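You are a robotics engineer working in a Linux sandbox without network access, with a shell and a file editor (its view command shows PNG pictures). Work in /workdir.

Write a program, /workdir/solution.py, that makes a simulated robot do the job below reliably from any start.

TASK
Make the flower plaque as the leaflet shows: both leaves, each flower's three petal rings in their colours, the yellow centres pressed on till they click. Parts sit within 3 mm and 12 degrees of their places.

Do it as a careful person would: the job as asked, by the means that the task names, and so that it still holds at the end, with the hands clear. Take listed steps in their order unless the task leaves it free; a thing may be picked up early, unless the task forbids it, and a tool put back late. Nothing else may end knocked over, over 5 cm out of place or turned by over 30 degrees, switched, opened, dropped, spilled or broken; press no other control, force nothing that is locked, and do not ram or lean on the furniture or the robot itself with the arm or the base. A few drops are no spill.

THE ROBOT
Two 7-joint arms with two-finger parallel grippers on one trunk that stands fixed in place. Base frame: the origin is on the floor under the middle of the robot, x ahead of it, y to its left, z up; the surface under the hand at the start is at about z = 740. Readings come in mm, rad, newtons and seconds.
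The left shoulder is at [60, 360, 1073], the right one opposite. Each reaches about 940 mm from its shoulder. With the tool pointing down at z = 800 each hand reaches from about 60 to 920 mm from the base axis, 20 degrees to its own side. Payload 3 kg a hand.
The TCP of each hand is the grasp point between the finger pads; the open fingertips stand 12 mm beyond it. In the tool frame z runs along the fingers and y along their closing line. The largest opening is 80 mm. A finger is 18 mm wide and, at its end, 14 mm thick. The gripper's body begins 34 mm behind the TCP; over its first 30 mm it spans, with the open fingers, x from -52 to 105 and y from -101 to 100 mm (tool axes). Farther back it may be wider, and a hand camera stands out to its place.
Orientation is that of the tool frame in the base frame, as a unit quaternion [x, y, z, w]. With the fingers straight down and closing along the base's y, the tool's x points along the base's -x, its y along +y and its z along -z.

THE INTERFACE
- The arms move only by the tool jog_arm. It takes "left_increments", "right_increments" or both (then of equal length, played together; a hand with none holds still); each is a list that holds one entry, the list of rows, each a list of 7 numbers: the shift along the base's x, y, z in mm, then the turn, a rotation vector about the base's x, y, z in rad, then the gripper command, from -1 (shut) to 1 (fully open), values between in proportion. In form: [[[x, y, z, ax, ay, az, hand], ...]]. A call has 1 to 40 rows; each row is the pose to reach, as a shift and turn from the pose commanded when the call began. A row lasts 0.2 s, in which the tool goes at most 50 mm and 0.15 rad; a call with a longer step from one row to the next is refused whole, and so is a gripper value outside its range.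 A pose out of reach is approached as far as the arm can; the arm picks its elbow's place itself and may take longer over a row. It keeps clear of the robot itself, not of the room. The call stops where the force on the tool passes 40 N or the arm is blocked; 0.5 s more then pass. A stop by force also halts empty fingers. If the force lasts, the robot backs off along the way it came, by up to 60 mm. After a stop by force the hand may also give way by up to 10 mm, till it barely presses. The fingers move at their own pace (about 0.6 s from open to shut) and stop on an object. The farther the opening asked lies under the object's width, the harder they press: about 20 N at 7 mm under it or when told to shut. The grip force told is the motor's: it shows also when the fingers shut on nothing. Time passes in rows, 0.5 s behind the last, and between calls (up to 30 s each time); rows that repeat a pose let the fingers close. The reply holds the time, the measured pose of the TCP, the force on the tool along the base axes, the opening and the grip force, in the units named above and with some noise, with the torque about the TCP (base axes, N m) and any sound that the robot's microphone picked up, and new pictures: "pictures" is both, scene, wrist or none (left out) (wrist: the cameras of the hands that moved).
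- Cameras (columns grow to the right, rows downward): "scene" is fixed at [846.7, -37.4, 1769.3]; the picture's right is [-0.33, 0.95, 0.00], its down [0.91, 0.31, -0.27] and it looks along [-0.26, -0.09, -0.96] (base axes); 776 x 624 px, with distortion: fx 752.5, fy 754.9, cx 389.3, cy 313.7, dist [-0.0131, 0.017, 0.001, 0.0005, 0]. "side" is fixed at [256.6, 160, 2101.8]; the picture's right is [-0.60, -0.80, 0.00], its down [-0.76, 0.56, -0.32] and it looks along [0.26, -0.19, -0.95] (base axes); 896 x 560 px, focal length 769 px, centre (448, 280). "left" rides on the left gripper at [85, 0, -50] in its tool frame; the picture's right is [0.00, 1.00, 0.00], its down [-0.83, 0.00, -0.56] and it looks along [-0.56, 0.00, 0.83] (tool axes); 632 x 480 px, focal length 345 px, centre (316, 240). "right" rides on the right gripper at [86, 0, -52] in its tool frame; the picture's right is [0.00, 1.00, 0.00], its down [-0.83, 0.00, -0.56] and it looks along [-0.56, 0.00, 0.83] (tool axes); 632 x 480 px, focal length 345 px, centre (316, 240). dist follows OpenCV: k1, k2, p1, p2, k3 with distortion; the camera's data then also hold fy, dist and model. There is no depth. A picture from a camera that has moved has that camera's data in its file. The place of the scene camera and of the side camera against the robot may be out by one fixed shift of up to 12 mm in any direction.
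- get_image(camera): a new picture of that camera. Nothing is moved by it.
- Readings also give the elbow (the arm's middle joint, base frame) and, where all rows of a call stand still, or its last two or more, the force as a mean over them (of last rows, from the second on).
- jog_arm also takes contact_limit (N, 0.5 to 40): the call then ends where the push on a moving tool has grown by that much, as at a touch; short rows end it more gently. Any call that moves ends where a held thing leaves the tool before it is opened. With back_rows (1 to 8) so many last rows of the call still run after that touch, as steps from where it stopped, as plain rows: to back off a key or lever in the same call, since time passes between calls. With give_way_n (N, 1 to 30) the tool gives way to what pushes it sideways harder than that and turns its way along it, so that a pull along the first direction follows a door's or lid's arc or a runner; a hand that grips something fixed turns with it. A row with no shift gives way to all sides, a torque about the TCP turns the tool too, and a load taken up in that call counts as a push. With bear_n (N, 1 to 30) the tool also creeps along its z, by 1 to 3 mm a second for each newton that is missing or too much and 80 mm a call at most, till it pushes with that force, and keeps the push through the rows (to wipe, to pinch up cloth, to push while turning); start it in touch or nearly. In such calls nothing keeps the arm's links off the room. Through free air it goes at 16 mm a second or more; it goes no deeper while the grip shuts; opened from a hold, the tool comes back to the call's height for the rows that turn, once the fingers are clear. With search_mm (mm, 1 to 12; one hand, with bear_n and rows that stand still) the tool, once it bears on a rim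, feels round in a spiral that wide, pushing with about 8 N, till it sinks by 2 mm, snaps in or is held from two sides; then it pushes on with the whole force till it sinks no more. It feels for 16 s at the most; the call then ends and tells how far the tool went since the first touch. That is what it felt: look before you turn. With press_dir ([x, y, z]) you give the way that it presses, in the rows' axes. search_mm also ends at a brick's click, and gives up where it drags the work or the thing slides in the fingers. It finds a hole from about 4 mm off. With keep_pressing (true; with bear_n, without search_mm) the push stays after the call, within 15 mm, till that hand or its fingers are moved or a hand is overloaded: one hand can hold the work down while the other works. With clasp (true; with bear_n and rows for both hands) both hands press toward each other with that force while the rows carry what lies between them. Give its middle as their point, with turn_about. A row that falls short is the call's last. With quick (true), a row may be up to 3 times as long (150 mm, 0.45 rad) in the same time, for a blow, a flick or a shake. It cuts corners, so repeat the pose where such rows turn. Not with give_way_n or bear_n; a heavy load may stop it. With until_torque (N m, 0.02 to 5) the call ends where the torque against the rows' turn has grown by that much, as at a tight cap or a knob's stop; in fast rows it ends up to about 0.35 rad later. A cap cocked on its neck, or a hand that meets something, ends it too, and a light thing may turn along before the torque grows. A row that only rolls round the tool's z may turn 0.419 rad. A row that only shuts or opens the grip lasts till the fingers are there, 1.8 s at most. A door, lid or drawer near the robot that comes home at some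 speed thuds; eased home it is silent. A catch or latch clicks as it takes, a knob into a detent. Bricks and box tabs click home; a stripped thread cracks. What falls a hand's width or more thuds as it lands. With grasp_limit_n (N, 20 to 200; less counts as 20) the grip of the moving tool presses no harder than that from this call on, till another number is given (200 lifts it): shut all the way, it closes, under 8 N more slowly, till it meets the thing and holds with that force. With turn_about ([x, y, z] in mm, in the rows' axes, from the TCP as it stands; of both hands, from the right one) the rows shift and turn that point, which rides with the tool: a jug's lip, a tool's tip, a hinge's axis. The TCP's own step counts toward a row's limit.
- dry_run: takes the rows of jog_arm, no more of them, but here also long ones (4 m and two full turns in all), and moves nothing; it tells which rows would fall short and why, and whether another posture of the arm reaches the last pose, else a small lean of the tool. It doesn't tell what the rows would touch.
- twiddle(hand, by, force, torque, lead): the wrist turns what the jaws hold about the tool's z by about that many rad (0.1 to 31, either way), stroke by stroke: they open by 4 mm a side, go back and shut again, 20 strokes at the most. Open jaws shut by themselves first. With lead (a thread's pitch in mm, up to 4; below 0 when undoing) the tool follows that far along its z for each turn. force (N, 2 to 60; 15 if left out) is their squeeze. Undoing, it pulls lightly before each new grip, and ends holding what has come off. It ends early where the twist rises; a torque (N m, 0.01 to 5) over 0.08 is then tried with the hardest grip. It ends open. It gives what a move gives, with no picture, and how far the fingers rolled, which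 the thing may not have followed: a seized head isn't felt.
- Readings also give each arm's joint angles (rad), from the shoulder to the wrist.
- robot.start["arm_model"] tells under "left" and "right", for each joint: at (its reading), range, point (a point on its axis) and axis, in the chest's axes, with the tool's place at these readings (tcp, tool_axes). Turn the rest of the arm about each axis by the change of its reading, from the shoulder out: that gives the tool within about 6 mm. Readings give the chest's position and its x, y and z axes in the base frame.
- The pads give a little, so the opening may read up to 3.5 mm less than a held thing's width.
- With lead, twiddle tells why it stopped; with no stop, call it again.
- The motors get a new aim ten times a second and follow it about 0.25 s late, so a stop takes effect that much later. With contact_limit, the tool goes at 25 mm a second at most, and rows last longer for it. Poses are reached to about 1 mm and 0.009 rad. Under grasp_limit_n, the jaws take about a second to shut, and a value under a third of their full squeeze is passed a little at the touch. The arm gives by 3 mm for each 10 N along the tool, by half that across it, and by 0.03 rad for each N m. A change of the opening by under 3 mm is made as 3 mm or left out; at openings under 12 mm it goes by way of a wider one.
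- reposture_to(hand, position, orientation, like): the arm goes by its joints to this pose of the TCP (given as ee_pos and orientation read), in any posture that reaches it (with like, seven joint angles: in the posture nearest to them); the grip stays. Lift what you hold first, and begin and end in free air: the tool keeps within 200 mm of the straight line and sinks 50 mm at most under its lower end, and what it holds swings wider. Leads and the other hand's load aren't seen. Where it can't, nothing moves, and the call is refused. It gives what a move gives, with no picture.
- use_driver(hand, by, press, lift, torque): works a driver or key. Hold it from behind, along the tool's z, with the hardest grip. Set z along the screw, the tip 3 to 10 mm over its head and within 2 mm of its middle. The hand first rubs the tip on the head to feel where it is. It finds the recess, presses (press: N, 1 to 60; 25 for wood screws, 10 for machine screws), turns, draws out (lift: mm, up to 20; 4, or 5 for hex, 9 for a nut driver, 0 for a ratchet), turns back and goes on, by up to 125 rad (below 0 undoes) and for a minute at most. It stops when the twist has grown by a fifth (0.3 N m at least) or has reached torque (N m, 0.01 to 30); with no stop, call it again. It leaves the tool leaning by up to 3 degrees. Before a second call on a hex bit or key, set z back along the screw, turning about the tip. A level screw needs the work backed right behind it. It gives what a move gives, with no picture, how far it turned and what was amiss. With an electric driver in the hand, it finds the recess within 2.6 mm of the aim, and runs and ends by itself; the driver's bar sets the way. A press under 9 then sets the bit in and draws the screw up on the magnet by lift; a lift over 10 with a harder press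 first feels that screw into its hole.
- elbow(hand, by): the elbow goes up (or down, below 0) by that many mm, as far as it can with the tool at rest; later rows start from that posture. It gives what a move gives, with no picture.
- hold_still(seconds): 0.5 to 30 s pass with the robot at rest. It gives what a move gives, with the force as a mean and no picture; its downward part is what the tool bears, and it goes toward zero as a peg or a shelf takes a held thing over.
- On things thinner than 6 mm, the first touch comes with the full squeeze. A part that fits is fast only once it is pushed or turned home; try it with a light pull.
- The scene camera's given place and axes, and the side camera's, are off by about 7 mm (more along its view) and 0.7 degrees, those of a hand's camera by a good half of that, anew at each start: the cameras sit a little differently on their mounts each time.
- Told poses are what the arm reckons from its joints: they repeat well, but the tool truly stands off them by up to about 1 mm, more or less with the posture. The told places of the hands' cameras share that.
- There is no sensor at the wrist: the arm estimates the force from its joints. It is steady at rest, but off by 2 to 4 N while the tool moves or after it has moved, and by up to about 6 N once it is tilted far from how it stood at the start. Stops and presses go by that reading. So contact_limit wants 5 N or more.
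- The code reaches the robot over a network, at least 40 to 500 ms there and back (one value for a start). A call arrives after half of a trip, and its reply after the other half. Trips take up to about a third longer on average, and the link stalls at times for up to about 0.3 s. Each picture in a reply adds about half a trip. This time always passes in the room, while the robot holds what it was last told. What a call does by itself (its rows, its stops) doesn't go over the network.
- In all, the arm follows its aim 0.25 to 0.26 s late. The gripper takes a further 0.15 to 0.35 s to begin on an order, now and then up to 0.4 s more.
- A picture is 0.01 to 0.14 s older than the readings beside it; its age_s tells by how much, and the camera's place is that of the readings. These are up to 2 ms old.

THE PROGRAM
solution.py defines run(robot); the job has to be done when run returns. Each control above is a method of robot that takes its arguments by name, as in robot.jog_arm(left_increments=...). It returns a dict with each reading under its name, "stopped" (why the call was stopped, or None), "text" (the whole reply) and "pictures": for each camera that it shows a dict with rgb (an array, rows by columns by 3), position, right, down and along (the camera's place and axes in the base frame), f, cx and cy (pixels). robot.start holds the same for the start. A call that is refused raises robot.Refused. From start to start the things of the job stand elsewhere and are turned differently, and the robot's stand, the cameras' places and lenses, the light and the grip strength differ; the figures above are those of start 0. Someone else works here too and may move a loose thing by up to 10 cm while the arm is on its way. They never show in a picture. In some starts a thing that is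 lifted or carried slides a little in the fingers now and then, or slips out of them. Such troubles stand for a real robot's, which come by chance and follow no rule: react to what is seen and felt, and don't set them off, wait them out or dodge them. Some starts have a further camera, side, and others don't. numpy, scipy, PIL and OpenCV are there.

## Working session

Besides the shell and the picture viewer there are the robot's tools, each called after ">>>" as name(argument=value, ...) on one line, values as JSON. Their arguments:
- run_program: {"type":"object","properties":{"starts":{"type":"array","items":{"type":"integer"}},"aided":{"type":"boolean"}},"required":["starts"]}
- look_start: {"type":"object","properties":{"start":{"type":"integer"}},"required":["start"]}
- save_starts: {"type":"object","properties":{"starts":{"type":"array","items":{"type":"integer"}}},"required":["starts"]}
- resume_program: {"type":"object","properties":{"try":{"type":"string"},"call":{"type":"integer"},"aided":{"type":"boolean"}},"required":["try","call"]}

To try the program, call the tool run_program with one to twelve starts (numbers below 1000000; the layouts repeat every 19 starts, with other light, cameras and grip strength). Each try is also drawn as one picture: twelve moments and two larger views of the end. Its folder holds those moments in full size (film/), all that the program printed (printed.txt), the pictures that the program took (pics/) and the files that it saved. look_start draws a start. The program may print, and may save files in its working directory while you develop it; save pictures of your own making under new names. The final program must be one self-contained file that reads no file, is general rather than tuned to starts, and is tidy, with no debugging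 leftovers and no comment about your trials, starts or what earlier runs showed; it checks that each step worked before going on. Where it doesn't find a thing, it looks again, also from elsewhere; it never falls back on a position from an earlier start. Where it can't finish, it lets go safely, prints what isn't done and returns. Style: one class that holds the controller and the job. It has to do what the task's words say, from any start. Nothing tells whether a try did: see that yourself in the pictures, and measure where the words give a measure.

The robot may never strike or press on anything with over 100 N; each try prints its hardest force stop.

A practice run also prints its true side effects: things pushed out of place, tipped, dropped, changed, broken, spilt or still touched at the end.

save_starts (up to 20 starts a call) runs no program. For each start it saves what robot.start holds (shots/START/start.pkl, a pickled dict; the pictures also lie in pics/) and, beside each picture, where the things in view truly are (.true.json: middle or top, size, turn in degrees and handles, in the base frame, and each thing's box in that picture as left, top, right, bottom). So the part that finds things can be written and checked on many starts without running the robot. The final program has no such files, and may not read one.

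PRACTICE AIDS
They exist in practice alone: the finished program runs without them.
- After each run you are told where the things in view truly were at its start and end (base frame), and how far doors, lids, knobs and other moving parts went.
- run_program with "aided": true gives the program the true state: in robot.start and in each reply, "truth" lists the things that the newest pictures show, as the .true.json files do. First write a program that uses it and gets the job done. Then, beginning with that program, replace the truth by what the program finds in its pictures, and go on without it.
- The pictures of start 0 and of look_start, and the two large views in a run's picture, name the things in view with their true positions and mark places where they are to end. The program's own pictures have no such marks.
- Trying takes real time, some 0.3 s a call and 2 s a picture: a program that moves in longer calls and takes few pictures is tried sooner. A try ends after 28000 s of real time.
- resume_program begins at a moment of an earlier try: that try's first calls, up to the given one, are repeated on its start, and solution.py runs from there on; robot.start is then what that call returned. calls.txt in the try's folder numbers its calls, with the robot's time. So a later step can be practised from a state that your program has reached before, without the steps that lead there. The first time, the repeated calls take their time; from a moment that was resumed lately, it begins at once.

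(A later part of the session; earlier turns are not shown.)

```bash
cd /workdir/dev; wc -l src/*.py wrap.py ld.py; cat mk.sh; cat src/p1.py src/p2.py
```

```text
  170 src/p1.py
   99 src/p2.py
  263 src/p3.py
  134 src/p4.py
  542 src/p5.py
   96 wrap.py
   55 ld.py
 1359 total
#!/bin/sh
cd /workdir/dev; cat src/p1.py src/p2.py src/p3.py src/p4.py src/p5.py > lib.py
[ -n "$1" ] && cat lib.py wrap.py $1 > ../solution.py
true
"""Makes the flower plaque: two leaves, then the petal rings by size, then the three yellow centres.

Lengths are in mm and angles in degrees, unless a name says otherwise. A pose is a 4 x 4 matrix.
"""
from functools import lru_cache
from itertools import product, takewhile
from types import SimpleNamespace as Record

import cv2
import numpy as np
from scipy.interpolate import CubicSpline
from scipy.ndimage import center_of_mass
from scipy.optimize import least_squares
from scipy.spatial import cKDTree
from scipy.spatial.transform import Rotation

# ---------------------------------------------------------------------------------------------- the kit
# Plaque frame: origin in the middle of its top, x from the eyelet to the square end, z up.
STITCH_LINE = np.array([[118, -49], [118, 49], [-95.85, 49], [-118, 26.9], [-118, -26.9], [-95.85, -49]])
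PLAQUE_HALF = np.array([125, 56])
BOARD_MIDDLE, BOARD_HALF = np.array([0, 12]), np.array([320, 140])
BOARD_TOP, TABLE_TOP, RAIL_TOP = -12, -20, -4
RAILS = [(-77, 105), (-33, 105), (33, 105), (77, 105)]
EASEL_FOOT = 182
POSTS = [(-66, -14), (6, 18), (80, -14)]
POST_HEIGHT, PIN_HEIGHT = 22, 4.5

# The leaflet: where each leaf lies and points, each flower's colours from large to small, and its turn.
LEAF_PLACES = [(-54, 30.5, 165), (16, -32, 188)]
FLOWER_COLOURS = [('pink', 'cream', 'purple'), ('cream', 'purple', 'pink'), ('purple', 'pink', 'cream')]
FLOWER_TURNS = [0, 11, 22]
RINGS = ('large', 'medium', 'small')

# A part's frame: origin in the middle of its underside, x along a petal or toward the leaf's tip.
HUB_RADIUS, HUB_HEIGHT, HOLE_RADIUS = 8.0, 5.0, 2.55
PETAL_RIMS = {
    'large': [[8.02, 3.65, 4.1], [10.71, 5.42, 4.95], [14.7, 8.0, 6.55], [19.44, 9.96, 8.6],
              [24.74, 8.36, 10.6], [27.74, 3.05, 11.2], [28.12, 0, 10.9]],
    'medium': [[5.99, 1.16, 3.2], [8.98, 3.69, 4.6], [12.49, 6.38, 6.4], [15.9, 7.8, 8.2],
               [19.25, 6.94, 9.8], [21.36, 3.5, 10.45], [22.07, 0, 10.15]],
    'small': [[7.32, 1.01, 3.45], [8.86, 3.34, 4.7], [10.98, 5.17, 6.05], [12.92, 5.94, 7.25],
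              [14.9, 5.16, 8.15], [16.2, 2.54, 8.3], [16.61, 0, 7.95]]}
LEAF_HALF_WIDTHS = [0, 3.2, 6.35, 7.75, 9.15, 10.45, 11.75, 12.25, 12.55, 13.2, 13.85, 13.75, 13.6, 13.8, 13.95, 13.45,
                    12.9, 12.7, 12.55, 11.75, 10.95, 10.5, 10.0, 9.05, 7.95, 7.35, 6.6, 5.4, 4.45, 3.45, 2.5, 0.7, 0]
RADIUS = {'large': 28, 'medium': 22, 'small': 16.6, 'centre': 7.1, 'leaf': 32}
WIDTH = {'large': 52, 'medium': 41, 'small': 31, 'centre': 14, 'leaf': 27.7}
HEIGHT = {'large': 11, 'medium': 10.3, 'small': 8.3, 'centre': 14.4, 'leaf': 2}

# -------------------------------------------------------------------------------------------- the robot
HANDS = ('left', 'right')
SIDE = {'left': 1, 'right': -1}
FINGERS_DOWN = np.diag([-1.0, 1.0, -1.0])
UP = np.array([0, 0, 1.0])
FINGERTIP = 12
TRAVEL_HEIGHT = 68
GRIP_OPENING = {'large': 43, 'medium': 32, 'small': 22, 'centre': 0, 'leaf': 24}
# Shifts of the aim, in the tool's frame, for one try after another at a post or at the pins.
AIMS = [(0, 0), (0, 0), (1.1, 0), (-1.1, 0), (0, 1), (0, -1), (2.2, 0), (-2.2, 0)]


# --------------------------------------------------------------------------------------------- geometry
def frame(place=(0, 0, 0), axes=np.eye(3)):
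    pose = np.eye(4)
    pose[:3, :3], pose[:3, 3] = axes, place
    return pose


def turn(axis, angle):
    c, s = np.cos(np.radians(angle)), np.sin(np.radians(angle))
    return np.roll([[1, 0, 0], [0, c, -s], [0, s, c]], 'xyz'.index(axis), (0, 1))


def tool_axes(yaw, pitch=0):
    """Fingers down; at yaw 0 the camera is on the robot's side, and a positive pitch raises it."""
    return turn('z', yaw) @ turn('y', pitch) @ FINGERS_DOWN


def spin(rotvec):
    return cv2.Rodrigues(np.array(rotvec, float))[0]


def rotvec(axes):
    return Rotation.from_matrix(axes).as_rotvec()


def rotvec_between(start, end):
    """The smallest turn that takes one direction to another."""
    axis = np.cross(start, end)
    return (unit(axis) if norm(axis) > 1e-6 else np.array([0, 1, 0])) * np.arctan2(norm(axis), start @ end)


def carry(pose, points):
    return np.asarray(points, float) @ pose[:3, :3].T + pose[:3, 3]


def inverse(pose):
    return frame(-pose[:3, 3] @ pose[:3, :3], pose[:3, :3].T)


def shifted(pose, by):
    return frame(pose[:3, 3] + by, pose[:3, :3])


def nudged(pose, step):
    """The pose shifted by step[:3] and turned about its origin by step[3:] (rad), in its parent's axes."""
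    return frame(pose[:3, 3] + step[:3], spin(step[3:]) @ pose[:3, :3])


def difference(pose, other):
    """The step that nudges other to pose."""
    return np.r_[pose[:3, 3] - other[:3, 3], rotvec(pose[:3, :3] @ other[:3, :3].T)]


def norm(vectors):
    return np.linalg.norm(vectors, axis=-1)


def unit(vectors):
    return vectors / (norm(vectors)[..., None] + 1e-12)


def wrap(angle, period=360):
    return (angle + period / 2) % period - period / 2


def heading(axes):
    """The turn about z that is left when the tilt of these axes is taken out."""
    return np.degrees(np.arctan2(axes[..., 1, 0] - axes[..., 0, 1], axes[..., 0, 0] + axes[..., 1, 1]))


def tilt(axes):
    return np.degrees(np.arccos(np.clip(axes[..., 2, 2], -1, 1)))


def stiffness(*spreads):
    """Inverse covariance of a pose, from its spreads along (mm) and about (degrees) the three axes."""
    return np.diag(1 / np.r_[spreads[:3], np.radians(spreads[3:])] ** 2)


def project(view, points):
    local = (np.asarray(points, float) - view.camera[:3, 3]) @ view.camera[:3, :3]
    return view.middle + view.focal * local[..., :2] / np.maximum(local[..., 2:], 1)


def rays(view, pixels):
    local = (np.asarray(pixels, float) - view.middle) / view.focal
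    return np.concatenate([local, np.ones_like(local[..., :1])], -1) @ view.camera[:3, :3].T


def on_level(view, pixels, z):
    """Where the rays through these pixels meet the level plane at height z."""
    ray = rays(view, pixels)
    return view.camera[:3, 3] + ray * (z - view.camera[2, 3]) / np.minimum(ray[..., 2:], -0.05)


def sample(image, pixels, outside=cv2.BORDER_REPLICATE):
    pixels = np.asarray(pixels, np.float32)
    values = cv2.remap(image, pixels.reshape(-1, pixels.shape[-2], 2), None, cv2.INTER_LINEAR, borderMode=outside)
    return values.reshape(pixels.shape[:-1] + image.shape[2:])


def disc(size):
    return cv2.getStructuringElement(cv2.MORPH_ELLIPSE, (size, size))


def grid(xs, ys, z=0):
    x, y = np.meshgrid(xs, ys)
    return np.stack([x, y, np.full(x.shape, z)], -1).astype(float)


# ------------------------------------------------------------------------------------ seeing the plaque
def stitches():
    """The stitches round the plaque's border, without those that a corner or the eyelet cuts."""
    corners = np.vstack([STITCH_LINE, STITCH_LINE[:1]])
    ends = np.r_[0, np.cumsum(norm(np.diff(corners, axis=0)))]
    lengths = np.delete(0.72 + 6.0005 * np.arange(107), [0, 16, 53, 57, 61, 62, 66, 67, 71])
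    return np.c_[np.interp(lengths, ends, corners[:, 0]), np.interp(lengths, ends, corners[:, 1]), 0 * lengths]


STITCHES = stitches()


def stitch_pixels(view):
    """The middles of the small pale marks on warm ground in a picture."""
    red, blue = view.image[..., 0], view.image[..., 2]
    ground = cv2.morphologyEx(blue, cv2.MORPH_OPEN, disc(9))
    rise = blue - ground
    peak = cv2.dilate(rise, disc(9))
    warm = cv2.blur(red, (9, 9)) > 1.15 * cv2.blur(blue, (9, 9))
    crest = np.maximum(rise - 0.68 * peak, 0) * ((peak > 0.17 * ground) & (peak > 9) & warm)
    count, labels = cv2.connectedComponents((crest > 0).astype(np.uint8))
    return np.reshape(center_of_mass(crest, labels, np.arange(1, count)), (-1, 2))[:, ::-1]


def spot_plaque(view, z):
    """A rough pose of the plaque: the orange slab of its size with the grey board round it."""
    step = 3
    ground = grid(np.arange(300, 1000, step), np.arange(-650, 500, step), z)
    warmth = np.log((view.image[..., 0] + 5) / (view.image[..., 2] + 5))
    inside = sample(np.ones_like(warmth), project(view, ground), cv2.BORDER_CONSTANT) > 0.99
    warmth = sample(warmth, project(view, ground))
    warmth = np.where(inside, np.clip(warmth, *np.percentile(warmth[inside], [8, 99])), np.median(warmth[inside]))
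    offsets = grid(*[np.arange(-56, 57) * step] * 2)
    best = Record(score=-np.inf)
    for yaw in range(-130, -49, 4):
        beyond = (np.abs(offsets @ turn('z', yaw))[..., :2] - PLAQUE_HALF).max(-1)
        slab, rim = beyond < -4, (beyond > 6) & (beyond < 26)
        scores = cv2.filter2D(warmth.astype(np.float32), -1, slab / slab.sum() - rim / rim.sum())
        if scores.max() > best.score:
            place = ground.reshape(-1, 3)[scores.argmax()]
            best = Record(score=scores.max(), pose=frame(place, turn('z', yaw)))
    return best.pose if best.score > 0.25 else None


def align_stitches(view, marks, plaque):
    """Of the poses within 2 cm of a rough one, that which lays the most stitches on marks."""
    best = Record(votes=-1)
    for rise in np.arange(-13.5, 13.6, 1.5):
        level = shifted(plaque, UP * rise)
        flat = carry(inverse(level), on_level(view, marks, level[2, 3]))[:, :2]
        flat = flat[(np.abs(flat) < PLAQUE_HALF + 25).all(1)]
        for yaw in np.arange(-3.5, 3.6, 0.5):
            offsets = (flat[:, None] - (STITCHES @ turn('z', yaw).T)[:, :2]).reshape(-1, 2)
            cells = np.round(offsets[np.abs(offsets).max(1) < 24] + 24).astype(int)
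            votes = np.bincount(cells[:, 1] * 49 + cells[:, 0], minlength=49 * 49).reshape(49, 49)
            votes = cv2.GaussianBlur(votes.astype(np.float32), (3, 3), 0.8)
            if votes.max() > best.votes:
                y, x = divmod(votes.argmax(), 49)
                best = Record(votes=votes.max(), pose=level @ frame((x - 24, y - 24, 0), turn('z', yaw)))
    return best.pose


def fit_plaque(view, plaque, rough=False):
    """The plaque's pose from its stitches in one picture, or None. Unless rough, it starts within 2 mm."""
    marks = stitch_pixels(view)
    if len(marks) < 14:
        return None
    start = plaque = align_stitches(view, marks, plaque) if rough else plaque
    weights = np.zeros(6) if rough else np.array([0.25, 0.25, 0.6, 140, 140, 30])
    for reach in (2.6, 1.2, 0.6):
        points = carry(plaque, STITCHES)
        gaps, nearest = cKDTree(marks).query(project(view, points))
        near = gaps * norm(points - view.camera[:3, 3]) / view.focal < reach
        if near.sum() < (40 if rough else 12):
            return None

        def errors(step):
            missed = project(view, carry(nudged(start, step), STITCHES[near])) - marks[nearest[near]]
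            return np.r_[missed.ravel(), step * weights]

        plaque = nudged(start, least_squares(errors, np.zeros(6), loss='soft_l1', f_scale=0.2).x)
    return plaque


def fit_mount(views, sightings, mount, plaque, plaque_known):
    """The camera's pose on its hand, and the plaque's, that make all sightings of the plaque agree."""
    in_camera = [inverse(view.camera) @ seen for view, seen in zip(views, sightings)]
    plaque_weights = [2, 2, 2, 500, 500, 500] if plaque_known else [0, 0, 0.1, 200, 200, 0]

    def errors(steps):
        camera, place = nudged(mount, steps[:6]), nudged(plaque, steps[6:])
        gaps = [difference(view.tool @ camera @ seen, place) * [4, 4, 4, 600, 600, 1000]
                for view, seen in zip(views, in_camera)]
        return np.r_[np.ravel(gaps), steps[:6] * [0.2, 0.2, 0.2, 100, 100, 100], steps[6:] * plaque_weights]

    steps = least_squares(errors, np.zeros(12), loss='soft_l1', f_scale=2).x
    return nudged(mount, steps[:6]), nudged(plaque, steps[6:])
```

```bash
cd /workdir/dev; cat src/p3.py src/p4.py
```

```text
# ------------------------------------------------------------------------------------- seeing the parts
def circle(radius, z, count, x=0):
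    """Points and tangents of a level circle."""
    angles = np.arange(count) * 2 * np.pi / count
    outward = np.c_[np.cos(angles), np.sin(angles), 0 * angles]
    return radius * outward + (x, 0, z), np.cross(UP, outward)


def joined(*curves):
    return tuple(np.concatenate(lists) for lists in zip(*curves))


@lru_cache
def rim(kind):
    """Points and tangents along the upper edge of a leaf, or of a ring's six petals."""
    if kind == 'leaf':
        half = np.c_[np.arange(-32, 33, 2), LEAF_HALF_WIDTHS, np.full(33, HEIGHT['leaf'])]
        points, tangents = half[1:-1], unit(half[2:] - half[:-2])
        return joined((points, tangents), (points * (1, -1, 1), tangents * (-1, 1, 1)))
    half = np.array(PETAL_RIMS[kind])
    curve = CubicSpline(np.linspace(0, 1, 13), np.vstack([half, half[-2::-1] * (1, -1, 1)]))
    steps = np.linspace(0.02, 0.98, 25)
    steps = steps[norm(curve(steps)[:, :2]) > HUB_RADIUS + 0.8]
    return joined(*[(curve(steps) @ turn('z', a).T, unit(curve(steps, 1)) @ turn('z', a).T) for a in range(0, 360, 60)])


def centre_outline(eye):
    """The edges that a flower centre shows: a cylinder with a hole below and a chamfer above."""
    radius, height, shoulder, top_radius = RADIUS['centre'], HEIGHT['centre'], 11.4, 5.5
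    outward, tangents = circle(1, 0, 32)
    foot, waist, top = (outward * r + UP * z for r, z in ((radius, 0), (radius, shoulder), (top_radius, height)))
    wall_seen = ((eye - foot) * outward).sum(1) > 0
    chamfer_seen = ((eye - top) * (outward * (height - shoulder) + UP * (radius - top_radius))).sum(1) > 0
    curves = [(points[seen], tangents[seen]) for points, seen in (
        (foot, wall_seen | (eye[2] < 0)), (waist, wall_seen != chamfer_seen), (top, chamfer_seen | (eye[2] > height)))]
    if eye[2] < -0.3 * norm(eye):
        curves.append(circle(3, 0, 12))
    if norm(eye[:2]) > 0.25 * norm(eye):
        for side in -1, 1:
            angle = np.arctan2(eye[1], eye[0]) + side * np.arccos(radius / norm(eye[:2]))
            line = np.outer(np.linspace(1, shoulder - 1, 8), UP) + radius * np.array([np.cos(angle), np.sin(angle), 0])
            curves.append((line, np.tile(UP, (8, 1))))
    return joined(*curves)


def outline(kind, eye):
    """Points and tangents of the edges that a part shows to an eye, all in the part's frame."""
    if kind == 'centre':
        return centre_outline(eye)
    if kind == 'leaf':
        return joined(rim(kind), circle(2.1, HEIGHT['leaf'], 8, -13), circle(2.1, HEIGHT['leaf'], 8, 13))
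    face = HUB_HEIGHT * (eye[2] > 0)
    return joined(rim(kind), circle(HUB_RADIUS, face, 30), circle(HOLE_RADIUS, face, 12))


def in_sight(view, points):
    """Which points lie in the picture and not behind a finger."""
    pixels = project(view, points)
    seen = ((pixels > 3) & (pixels < np.array(view.image.shape[1::-1]) - 4)).all(-1)
    eye, ends = carry(inverse(view.tool), view.camera[:3, 3]), carry(inverse(view.tool), points)
    for side in -1, 1:
        box = np.array([[-11, side * (view.jaws / 2 - 0.3), -45], [11, side * (view.jaws / 2 + 26), 13.5]])
        first, second = ((corner - eye) / (ends - eye + 1e-9) for corner in box)
        seen &= np.minimum(first, second).max(-1) > np.minimum(np.maximum(first, second).min(-1), 1)
    return seen


def find_edges(view, pixels, normals, reach):
    """For each pixel the offset along its normal to the likeliest edge within reach, and that edge's contrast."""
    offsets = np.arange(-round(reach) - 2, round(reach) + 2.1, 0.5)
    across = normals[:, ::-1] * (1, -1)
    line = pixels[:, None] + offsets[:, None] * normals[:, None]
    light = np.mean([sample(view.image, line + k * across[:, None]) ** 2 for k in (-1, 0, 1)], 0)
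    level = np.sqrt(light.mean((1, 2)))[:, None] + 4
    slope, offsets = norm(light[:, 2:] - light[:, :-2]) / (4 * level ** 1.5), offsets[2:-2]
    before, middle, after = slope[:, :-2], slope[:, 1:-1], slope[:, 2:]
    merit = np.sqrt(middle) * ((middle >= before) & (middle >= after)) * np.exp(-0.5 * (offsets / reach) ** 2)
    best = np.arange(len(pixels)), merit.argmax(1)
    fraction = 0.25 * (before - after)[best] / np.minimum((before - 2 * middle + after)[best], -1e-4)
    return offsets[best[1]] + np.clip(fraction, -0.5, 0.5), middle[best] * (merit[best] > 0)


def edge_errors(kind, view, pose, reach):
    """How far (mm) the picture's edges lie off the outline, how that changes with the pose, and their clearness."""
    points, tangents = outline(kind, carry(inverse(pose), view.camera[:3, 3]))
    points, tangents = carry(pose, points), tangents @ pose[:3, :3].T
    seen = in_sight(view, points)
    if seen.sum() < 8:
        return np.zeros(0), np.zeros((0, 6)), np.zeros(0), 0.0
    points, tangents = points[seen], tangents[seen]
    outward = unit(np.cross(tangents, points - view.camera[:3, 3]))
    pixels = project(view, points)
    normals = unit(project(view, points + 0.01 * tangents) - pixels)[:, ::-1] * (1, -1)
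    scale = ((project(view, points + 0.01 * outward) - pixels) * normals).sum(1) * 100
    offsets, contrast = find_edges(view, pixels, normals, max(1.2, reach * np.median(np.abs(scale))))
    slopes = np.c_[outward, np.cross(points - pose[:3, 3], outward)]
    return offsets / scale, slopes, np.clip((contrast - 0.1) / 0.35, 0, 1), seen.mean()


def fit_part(kind, views, pose, firmness, expected=None, reaches=(2.5, 1.8, 1.2, 0.8, 0.6, 0.5)):
    """Draws a part's outline onto the edges in the views, held to the expected pose by the given stiffness.

    The match is the share of the visible outline that then lies on an edge.
    """
    expected = pose if expected is None else expected
    for reach in reaches:
        errors, slopes, clearness = joined(*[edge_errors(kind, view, pose, reach)[:3] for view in views])
        step = np.zeros(6)
        for _ in range(3):
            weights = clearness / (1 + ((errors - slopes @ step) / (0.45 * reach)) ** 2) / 0.5 ** 2
            step = np.linalg.solve(slopes.T * weights @ slopes + firmness,
                                   slopes.T * weights @ errors + firmness @ difference(expected, pose))
        pose = nudged(pose, step)
    last = [edge_errors(kind, view, pose, 0.5) for view in views]
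    errors, _, clearness = joined(*[each[:3] for each in last])
    match = (clearness * np.exp(-0.5 * (errors / 0.35) ** 2)).sum() / max(len(errors), 1)
    return Record(kind=kind, colour=None, pose=pose, match=match, shown=max(each[3] for each in last), views=views)


def tint(view, points):
    """Median log ratios of red and of blue to green at those of these points that are in sight."""
    colours = np.log(sample(view.image, project(view, points)[None])[0] + 4)
    seen = in_sight(view, points)
    return np.median((colours[:, ::2] - colours[:, 1:2])[seen if seen.any() else ...], 0)


def petal_colour(part):
    middles = np.array(PETAL_RIMS[part.kind])[2:5] * (1, 0.3, 1)
    points = np.concatenate([middles * (1, side, 1) @ turn('z', a) for a in range(0, 360, 60) for side in (-1, 1)])
    red, blue = np.mean([tint(view, carry(part.pose, points)) for view in part.views], 0)
    part.tint = red, blue
    if red + blue < 0.14:
        return 'cream'
    return 'purple' if blue > 0.65 * red else 'pink'


@lru_cache
def ring_templates(kind):
    """Orientations that a ring may lie in, and for each its outline about the middle of the hub's top."""
    leans = [(0, 0)] + [(lean, toward) for lean, count in ((15, 6), (28, 10), (41, 14))
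                        for toward in np.arange(count) * 360 / count]
    axes = np.array([turn('z', toward) @ turn('y', lean) @ turn('z', yaw - toward)
                     for lean, toward in leans for yaw in range(0, 60, 5)])
    points, tangents = (each[::2] for each in joined(rim(kind), circle(HUB_RADIUS, HUB_HEIGHT, 24)))
    return axes, np.float32((points - UP * HUB_HEIGHT) @ axes.swapaxes(1, 2)), np.float32(tangents @ axes.swapaxes(1, 2))


def ring_at(view, hole):
    """The ring that best explains the edges round a dark spot, taken to be the hole in its hub."""
    sight = hole - view.camera[:3, 3]
    right = unit(np.cross(sight, view.camera[:3, 1]))
    plane = np.array([right, unit(np.cross(sight, right))])
    patch = sample(view.image, project(view, hole + grid(*[np.arange(-36, 36.1, 0.5)] * 2)[..., :2] @ plane))
    dy, dx = np.gradient(np.sqrt(np.maximum(cv2.GaussianBlur(patch, (0, 0), 0.8), 0) + 4), axis=(0, 1))
    grain = np.dstack([(dx * dx - dy * dy).sum(2), 2 * (dx * dy).sum(2)]) / ((dx * dx + dy * dy).sum(2)[..., None] + 0.03)
    grain = cv2.GaussianBlur(grain.astype(np.float32), (0, 0), 1.2)
    guesses = []
    for kind in RINGS:
        axes, points, tangents = ring_templates(kind)
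        nearer = 1 + points @ np.float32(sight / (sight @ sight))
        found = sample(grain, 72 + 2 * (points @ np.float32(plane.T)) / nearer[..., None])
        x, y = np.moveaxis(unit(tangents @ np.float32(plane.T)), -1, 0)
        scores = (found[..., 0] * (y * y - x * x) - found[..., 1] * 2 * x * y).mean(1)
        guesses += [(scores[k], kind, axes[k]) for k in np.argsort(-scores)[:3]]
    guesses.sort(key=lambda guess: -guess[0])
    fits = [fit_part(kind, [view], frame(hole - HUB_HEIGHT * axes[:, 2], axes), stiffness(10, 10, 2, 15, 15, 15))
            for score, kind, axes in guesses[:4] if score > max(0.22, 0.7 * guesses[0][0])]
    return max(fits, key=lambda fit: fit.match, default=None)


def centre_at(view, middles):
    """The flower centre, standing or lying, that best fits a yellow patch whose middle is one of these."""
    stances = [np.eye(3), turn('y', 180)] + [turn('z', yaw) @ turn('y', 90) for yaw in range(0, 360, 30)]
    poses = [frame(middle - axes[:, 2] * HEIGHT['centre'] / 2, axes) for axes in stances for middle in middles]
    fits = [fit_part('centre', [view], pose, resting(1), reaches=(3, 2, 1.2, 0.8, 0.5)) for pose in poses]
    return max(fits, key=lambda fit: fit.match + 0.05 * (tilt(fit.pose) < 10))


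def leaf_at(view, middles, direction):
    poses = [frame(middle, turn('z', direction + flip)) @ frame((3, 0, -HEIGHT['leaf']))
             for flip in (0, 180) for middle in middles]
    return max((fit_part('leaf', [view], pose, resting(3, 8)) for pose in poses), key=lambda fit: fit.match)


def resting(height_spread, tilt_spread=1):
    """The stiffness that keeps a part's height and tilt as they are, and lets it slide and turn."""
    return stiffness(20, 20, height_spread, tilt_spread, tilt_spread, 30)


def blobs(mask, least, most):
    count, labels, boxes, _ = cv2.connectedComponentsWithStats(mask.astype(np.uint8))
    return [np.argwhere(labels == k) for k in range(1, count) if least <= boxes[k, 4] <= most]


def dark_spots(light, warmth):
    """The cells of each small dark spot in warm surroundings, the darkest first."""
    light = cv2.GaussianBlur(light, (0, 0), 0.6)
    around = [np.roll(light, step, (0, 1)) for step in np.round(circle(4.6, 0, 10)[0][:, :2]).astype(int)]
    depth = (np.sort(around, 0)[1] - light) * (cv2.blur(warmth, (9, 9)) > 0.15)
    spots = np.argwhere((depth > 0.2) & (depth == cv2.dilate(depth, np.ones((7, 7)))))
    for row, column in sorted(spots, key=lambda spot: -depth[tuple(spot)])[:50]:
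        corner = np.maximum([row - 3, column - 3], 0)
        yield np.argwhere(depth[corner[0]:row + 4, corner[1]:column + 4] > 0.5 * depth[row, column]) + corner


def slant(view, pose):
    """The angle between a part's axis and the line of sight."""
    return np.degrees(np.arccos(unit(view.camera[:3, 3] - pose[:3, 3]) @ pose[:3, 2]))


def middle_of(part):
    return carry(part.pose, (0, 0, HEIGHT[part.kind] / 2))


def alike(part, other):
    return (part.kind, part.colour) == (other.kind, other.colour)


def trust(part):
    """How much a sighting counts: a good match from close by counts most."""
    return part.match - min((norm(view.camera[:3, 3] - part.pose[:3, 3]) for view in part.views), default=400) / 1000


def convincing(part):
    if part.kind == 'centre':
        return part.shown > 0.9 and part.match > 0.4
    return part.shown > 0.8 and part.match > 0.55 and slant(part.views[0], part.pose) < 63


def find_parts(view, plaque, middle, half):
    """The parts that a view shows in a box of the plaque's frame."""
    ground = carry(plaque, grid(*[np.arange(m - h, m + h) for m, h in zip(middle, half)], BOARD_TOP + 6))
    top = np.maximum(sample(view.image, project(view, ground), cv2.BORDER_CONSTANT), 0) + 4
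    red, green, blue = np.log(top).transpose(2, 0, 1)
    parts = []

    def places(cells, above):
        """Where a patch may be, if it is so far above one of the surfaces that lie about there."""
        place = ground[cells[:, 0], cells[:, 1]].mean(0)
        if slant(view, frame(place)) > 58 or not in_sight(view, place[None])[0]:
            return []
        levels = np.unique(height_at(bare_scene(), carry(inverse(plaque), place) + circle(13, 0, 8)[0]))
        return [on_level(view, project(view, place), plaque[2, 3] + level + above) for level in levels if level <= 0]

    for cells in dark_spots((red + green) / 2, red - blue):
        for hole in np.mean(holes, 0, keepdims=True) if (holes := places(cells, HUB_HEIGHT + 1)) else []:
            if all(norm(part.pose[:2, 3] - hole[:2]) > 0.8 * RADIUS[part.kind] for part in parts):
                ring = ring_at(view, hole)
                if ring and convincing(ring):
                    ring.colour = petal_colour(ring)
                    parts.append(ring)
    yellow = np.uint8((green - blue > 0.85) & (red - green > -0.05) & (red - green < 0.6))
    for cells in blobs(cv2.morphologyEx(yellow, cv2.MORPH_OPEN, disc(7)), 80, 600):
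        if middles := places(cells, RADIUS['centre']):
            parts.append(centre_at(view, middles))
    leafy = np.uint8((green - red > 0.15) & (green - blue > 0.25))
    for cells in blobs(cv2.morphologyEx(leafy, cv2.MORPH_CLOSE, disc(5)), 600, 2000):
        if middles := places(cells, HEIGHT['leaf'] + 4):
            x, y = np.linalg.eigh(np.cov(ground[cells[:, 0], cells[:, 1], :2].T))[1][:, 1]
            parts.append(leaf_at(view, middles, np.degrees(np.arctan2(y, x))))
    return list(filter(convincing, parts))


# --------------------------------------------------------------------------------------- reach and room
def azimuth(hand, place):
    """The direction from the hand's shoulder to a place."""
    return np.degrees(np.arctan2(place[..., 1] - 360 * SIDE[hand], place[..., 0] - 60))


def wrist_turn(hand, tools):
    """How far the wrist is turned from the middle of its range."""
    return wrap(heading(tools[..., :3, :3] @ FINGERS_DOWN) - azimuth(hand, tools[..., :3, 3]) + 45 * SIDE[hand])


def spare_reach(hand, tools):
    """How much farther the arm could stretch or turn at these poses; below zero where it is out of range."""
    axis = tools[..., :3, 2]
    arm = tools[..., :3, 3] - 207 * axis - (60, 360 * SIDE[hand], 1073)
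    along = (arm * axis).sum(-1)
    stretch = np.hypot(along, norm(arm - along[..., None] * axis) - 88)
    return np.min([719 - stretch, stretch - 200, 162 - np.abs(wrist_turn(hand, tools))], 0)


def glide(hand, start, end, pace):
    """Poses for the rows from start to end; the wrist turns the way that stays within its range."""
    yaws = [wrist_turn(hand, pose) + azimuth(hand, pose[:3, 3]) - 45 * SIDE[hand] for pose in (start, end)]
    first, last = (turn('z', -yaw) @ pose[:3, :3] for yaw, pose in zip(yaws, (start, end)))
    shift, twist, lean = end[:3, 3] - start[:3, 3], yaws[1] - yaws[0], rotvec(last @ first.T)
    rows = int(max(norm(shift) / pace, (abs(np.radians(twist)) + norm(lean)) / 0.14)) + 1
    return [frame(start[:3, 3] + k * shift, turn('z', yaws[0] + k * twist) @ spin(k * lean) @ first)
            for k in np.arange(1, rows + 1) / rows]


SCENE_CORNER = np.array([-520, -400])
STAND_OFF = frame((0, 0, -55))


@lru_cache
def bare_scene():
    """The heights of table, board, rails, plaque and easel, on a 1 mm grid of the plaque's frame."""
    points = grid(np.arange(1040), np.arange(800))[..., :2] + SCENE_CORNER
    heights = np.full(points.shape[:2], TABLE_TOP, np.float32)
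    blocks = [(BOARD_MIDDLE, BOARD_HALF, BOARD_TOP), ((0, 0), PLAQUE_HALF + 9, RAIL_TOP), ((0, 0), PLAQUE_HALF, 0)]
    for middle, half, top in blocks + [(rail, (4, 21), RAIL_TOP) for rail in RAILS]:
        heights[(np.abs(points - middle) <= half).all(-1)] = top
    easel = np.minimum(TABLE_TOP + 1.73 * (points[..., 1] - EASEL_FOOT), 245)
    return np.where(np.abs(points[..., 0]) < 300, np.maximum(heights, easel), heights).astype(np.float32)


def height_at(heights, points):
    cells = np.clip(np.round(points[..., :2] - SCENE_CORNER).astype(int), 0, np.array(heights.shape[::-1]) - 1)
    return heights[cells[..., 1], cells[..., 0]]


def hull(kind):
    """Points that span a part."""
    if kind == 'centre':
        return np.concatenate([circle(RADIUS[kind], z, 12)[0] for z in (0, HEIGHT[kind])])
    return np.concatenate([rim(kind)[0][::2], rim(kind)[0][::4] * (1, 1, 0) if kind == 'leaf' else circle(HUB_RADIUS, 0, 12)[0]])


def scene_with(things):
    """The heights of the scene with the posts and these point sets in it, each grown a little."""
    heights = bare_scene().copy()
    for points in things + [circle(3, POST_HEIGHT, 8)[0] + (*post, 0) for post in POSTS]:
        cover = np.zeros(heights.shape, np.uint8)
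        cv2.fillConvexPoly(cover, cv2.convexHull(np.int32(np.round(points[:, :2] - SCENE_CORNER))), 1)
        heights[cover > 0] = np.maximum(heights[cover > 0], points[:, 2].max())
    return cv2.dilate(heights, np.ones((3, 3)))


@lru_cache
def hand_points(jaws):
    """Points on the low surfaces of a hand with this opening; all but the fingertips stand a little proud."""
    fingers = [(x, y, FINGERTIP) for x in range(-9, 10, 3) for y in (-3, 0, 4, 8, 11, 14)]
    fingers += list(product((-9, 9), (-3, 5, 14), (9, 5, 0)))
    fingers += [(x, y, z) for x in (-11, 0, 11) for y, z in ((18, 2), (21, -10), (25, -22))]
    fingers = np.array(fingers) + (0, jaws / 2, 0)
    palm = [(x, y, z) for x, z in ((-16, -30), (16, -30), (-28, -56), (28, -56)) for y in range(-104, 105, 13)]
    block_and_camera = [(x, y, z) for x, z in ((-54, -34), (-40, -34), (92, -39), (110, -66)) for y in (-18, 0, 18)]
    wrist = list(product((-60, 60), (-60, 60), (-120, -220)))
    return np.concatenate([fingers, fingers * (1, -1, 1), palm, block_and_camera, wrist])


def clearance(heights, tools, jaws):
    """For tool poses in the plaque's frame, how far the hand stays above the scene."""
    points = hand_points(jaws) @ tools[..., :3, :3].swapaxes(-1, -2) + tools[..., None, :3, 3]
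    return (points[..., 2] - height_at(heights, points)).min(-1)


def grip_poses(point, yaw, pitch, offset, depth, roll=0):
    """Tool poses that have this point between the pads: offset along their width, depth above their tips."""
    angles = np.stack(np.broadcast_arrays(yaw, pitch, roll), -1)
    poses = np.tile(np.eye(4), (len(angles), 1, 1))
    poses[:, :3, :3] = Rotation.from_euler('ZYX', angles, degrees=True).as_matrix() @ FINGERS_DOWN
    poses[:, :3, 3] = point - poses[:, :3, 0] * offset[:, None] - poses[:, :3, 2] * (FINGERTIP - depth)[:, None]
    return poses


def combinations(*choices):
    return np.array(list(product(*choices)), float).T


@lru_cache
def grips(kind, upright):
    """Ways to hold a part: the tool's poses in the part's frame, and what speaks against each."""
    if kind == 'leaf':
        yaw, roll, depth = combinations((0, 180), (-6, -3, 0, 3, 6), (1, -0.9))
        poses = grip_poses((-5, 0, 0), yaw, 0, 0 * yaw, depth + np.abs(roll) / 12, roll)
        return poses, np.abs(roll) / 2 + 8 * (depth < 0)
    if kind in RINGS:
        yaw, pitch, offset, depth = combinations(range(0, 360, 10), range(-80, 81, 8), (-6, -3, 0, 3, 6), (2.5, 4, 6, 8))
        askew = np.abs(wrap(yaw, 60))
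        wanted = 4 + 5 * np.sin(np.radians(np.abs(pitch))) * (1 - askew / 30)
        faults = askew / 20 + np.abs(pitch) / 30 + np.abs(offset) / 3 + np.maximum(wanted - depth, 0.3 * (depth - wanted))
        return grip_poses((0, 0, HEIGHT[kind] - 0.6), yaw, pitch, offset, depth), faults
    if upright:
        yaw, pitch, offset, depth = combinations(range(0, 360, 15), range(-40, 41, 8), (-4, -2, 0, 2, 4), (1.2, 2.5))
        return grip_poses((0, 0, 9), yaw, pitch, offset, depth), np.abs(pitch) / 20 + np.abs(offset) / 4 + 2.5 - depth
    pitches = [side * pitch for side in (-1, 1) for pitch in range(46, 181, 4)]
    yaw, pitch, offset, depth = combinations(range(0, 360, 5), pitches, (-4, 0, 4), (2.5, 4))
    return grip_poses((0, 0, 6.5), yaw, pitch, offset, depth), np.abs(pitch) / 4 + np.abs(offset) / 4 + (4 - depth) / 2


def leaflet_steps():
    """The parts in the leaflet's order, each with its pose on the plaque and the height of what it goes over."""
    steps = [Record(name=f'leaf {k + 1}', kind='leaf', colour=None, place=frame((x, y, 0), turn('z', yaw)),
                    peg=PIN_HEIGHT, period=360) for k, (x, y, yaw) in enumerate(LEAF_PLACES)]
    for (level, kind), k in product(enumerate(RINGS + ('centre',)), range(3)):
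        colour = FLOWER_COLOURS[k][level] if kind in RINGS else None
        name = f'the {kind} {colour} ring' if colour else f'centre {k + 1}'
        place = frame((*POSTS[k], level * HUB_HEIGHT), turn('z', FLOWER_TURNS[k] + 30 * level))
        steps.append(Record(name=name, kind=kind, colour=colour, place=place, peg=POST_HEIGHT - level * HUB_HEIGHT,
                            period=60 if colour else 20))
    return steps
```

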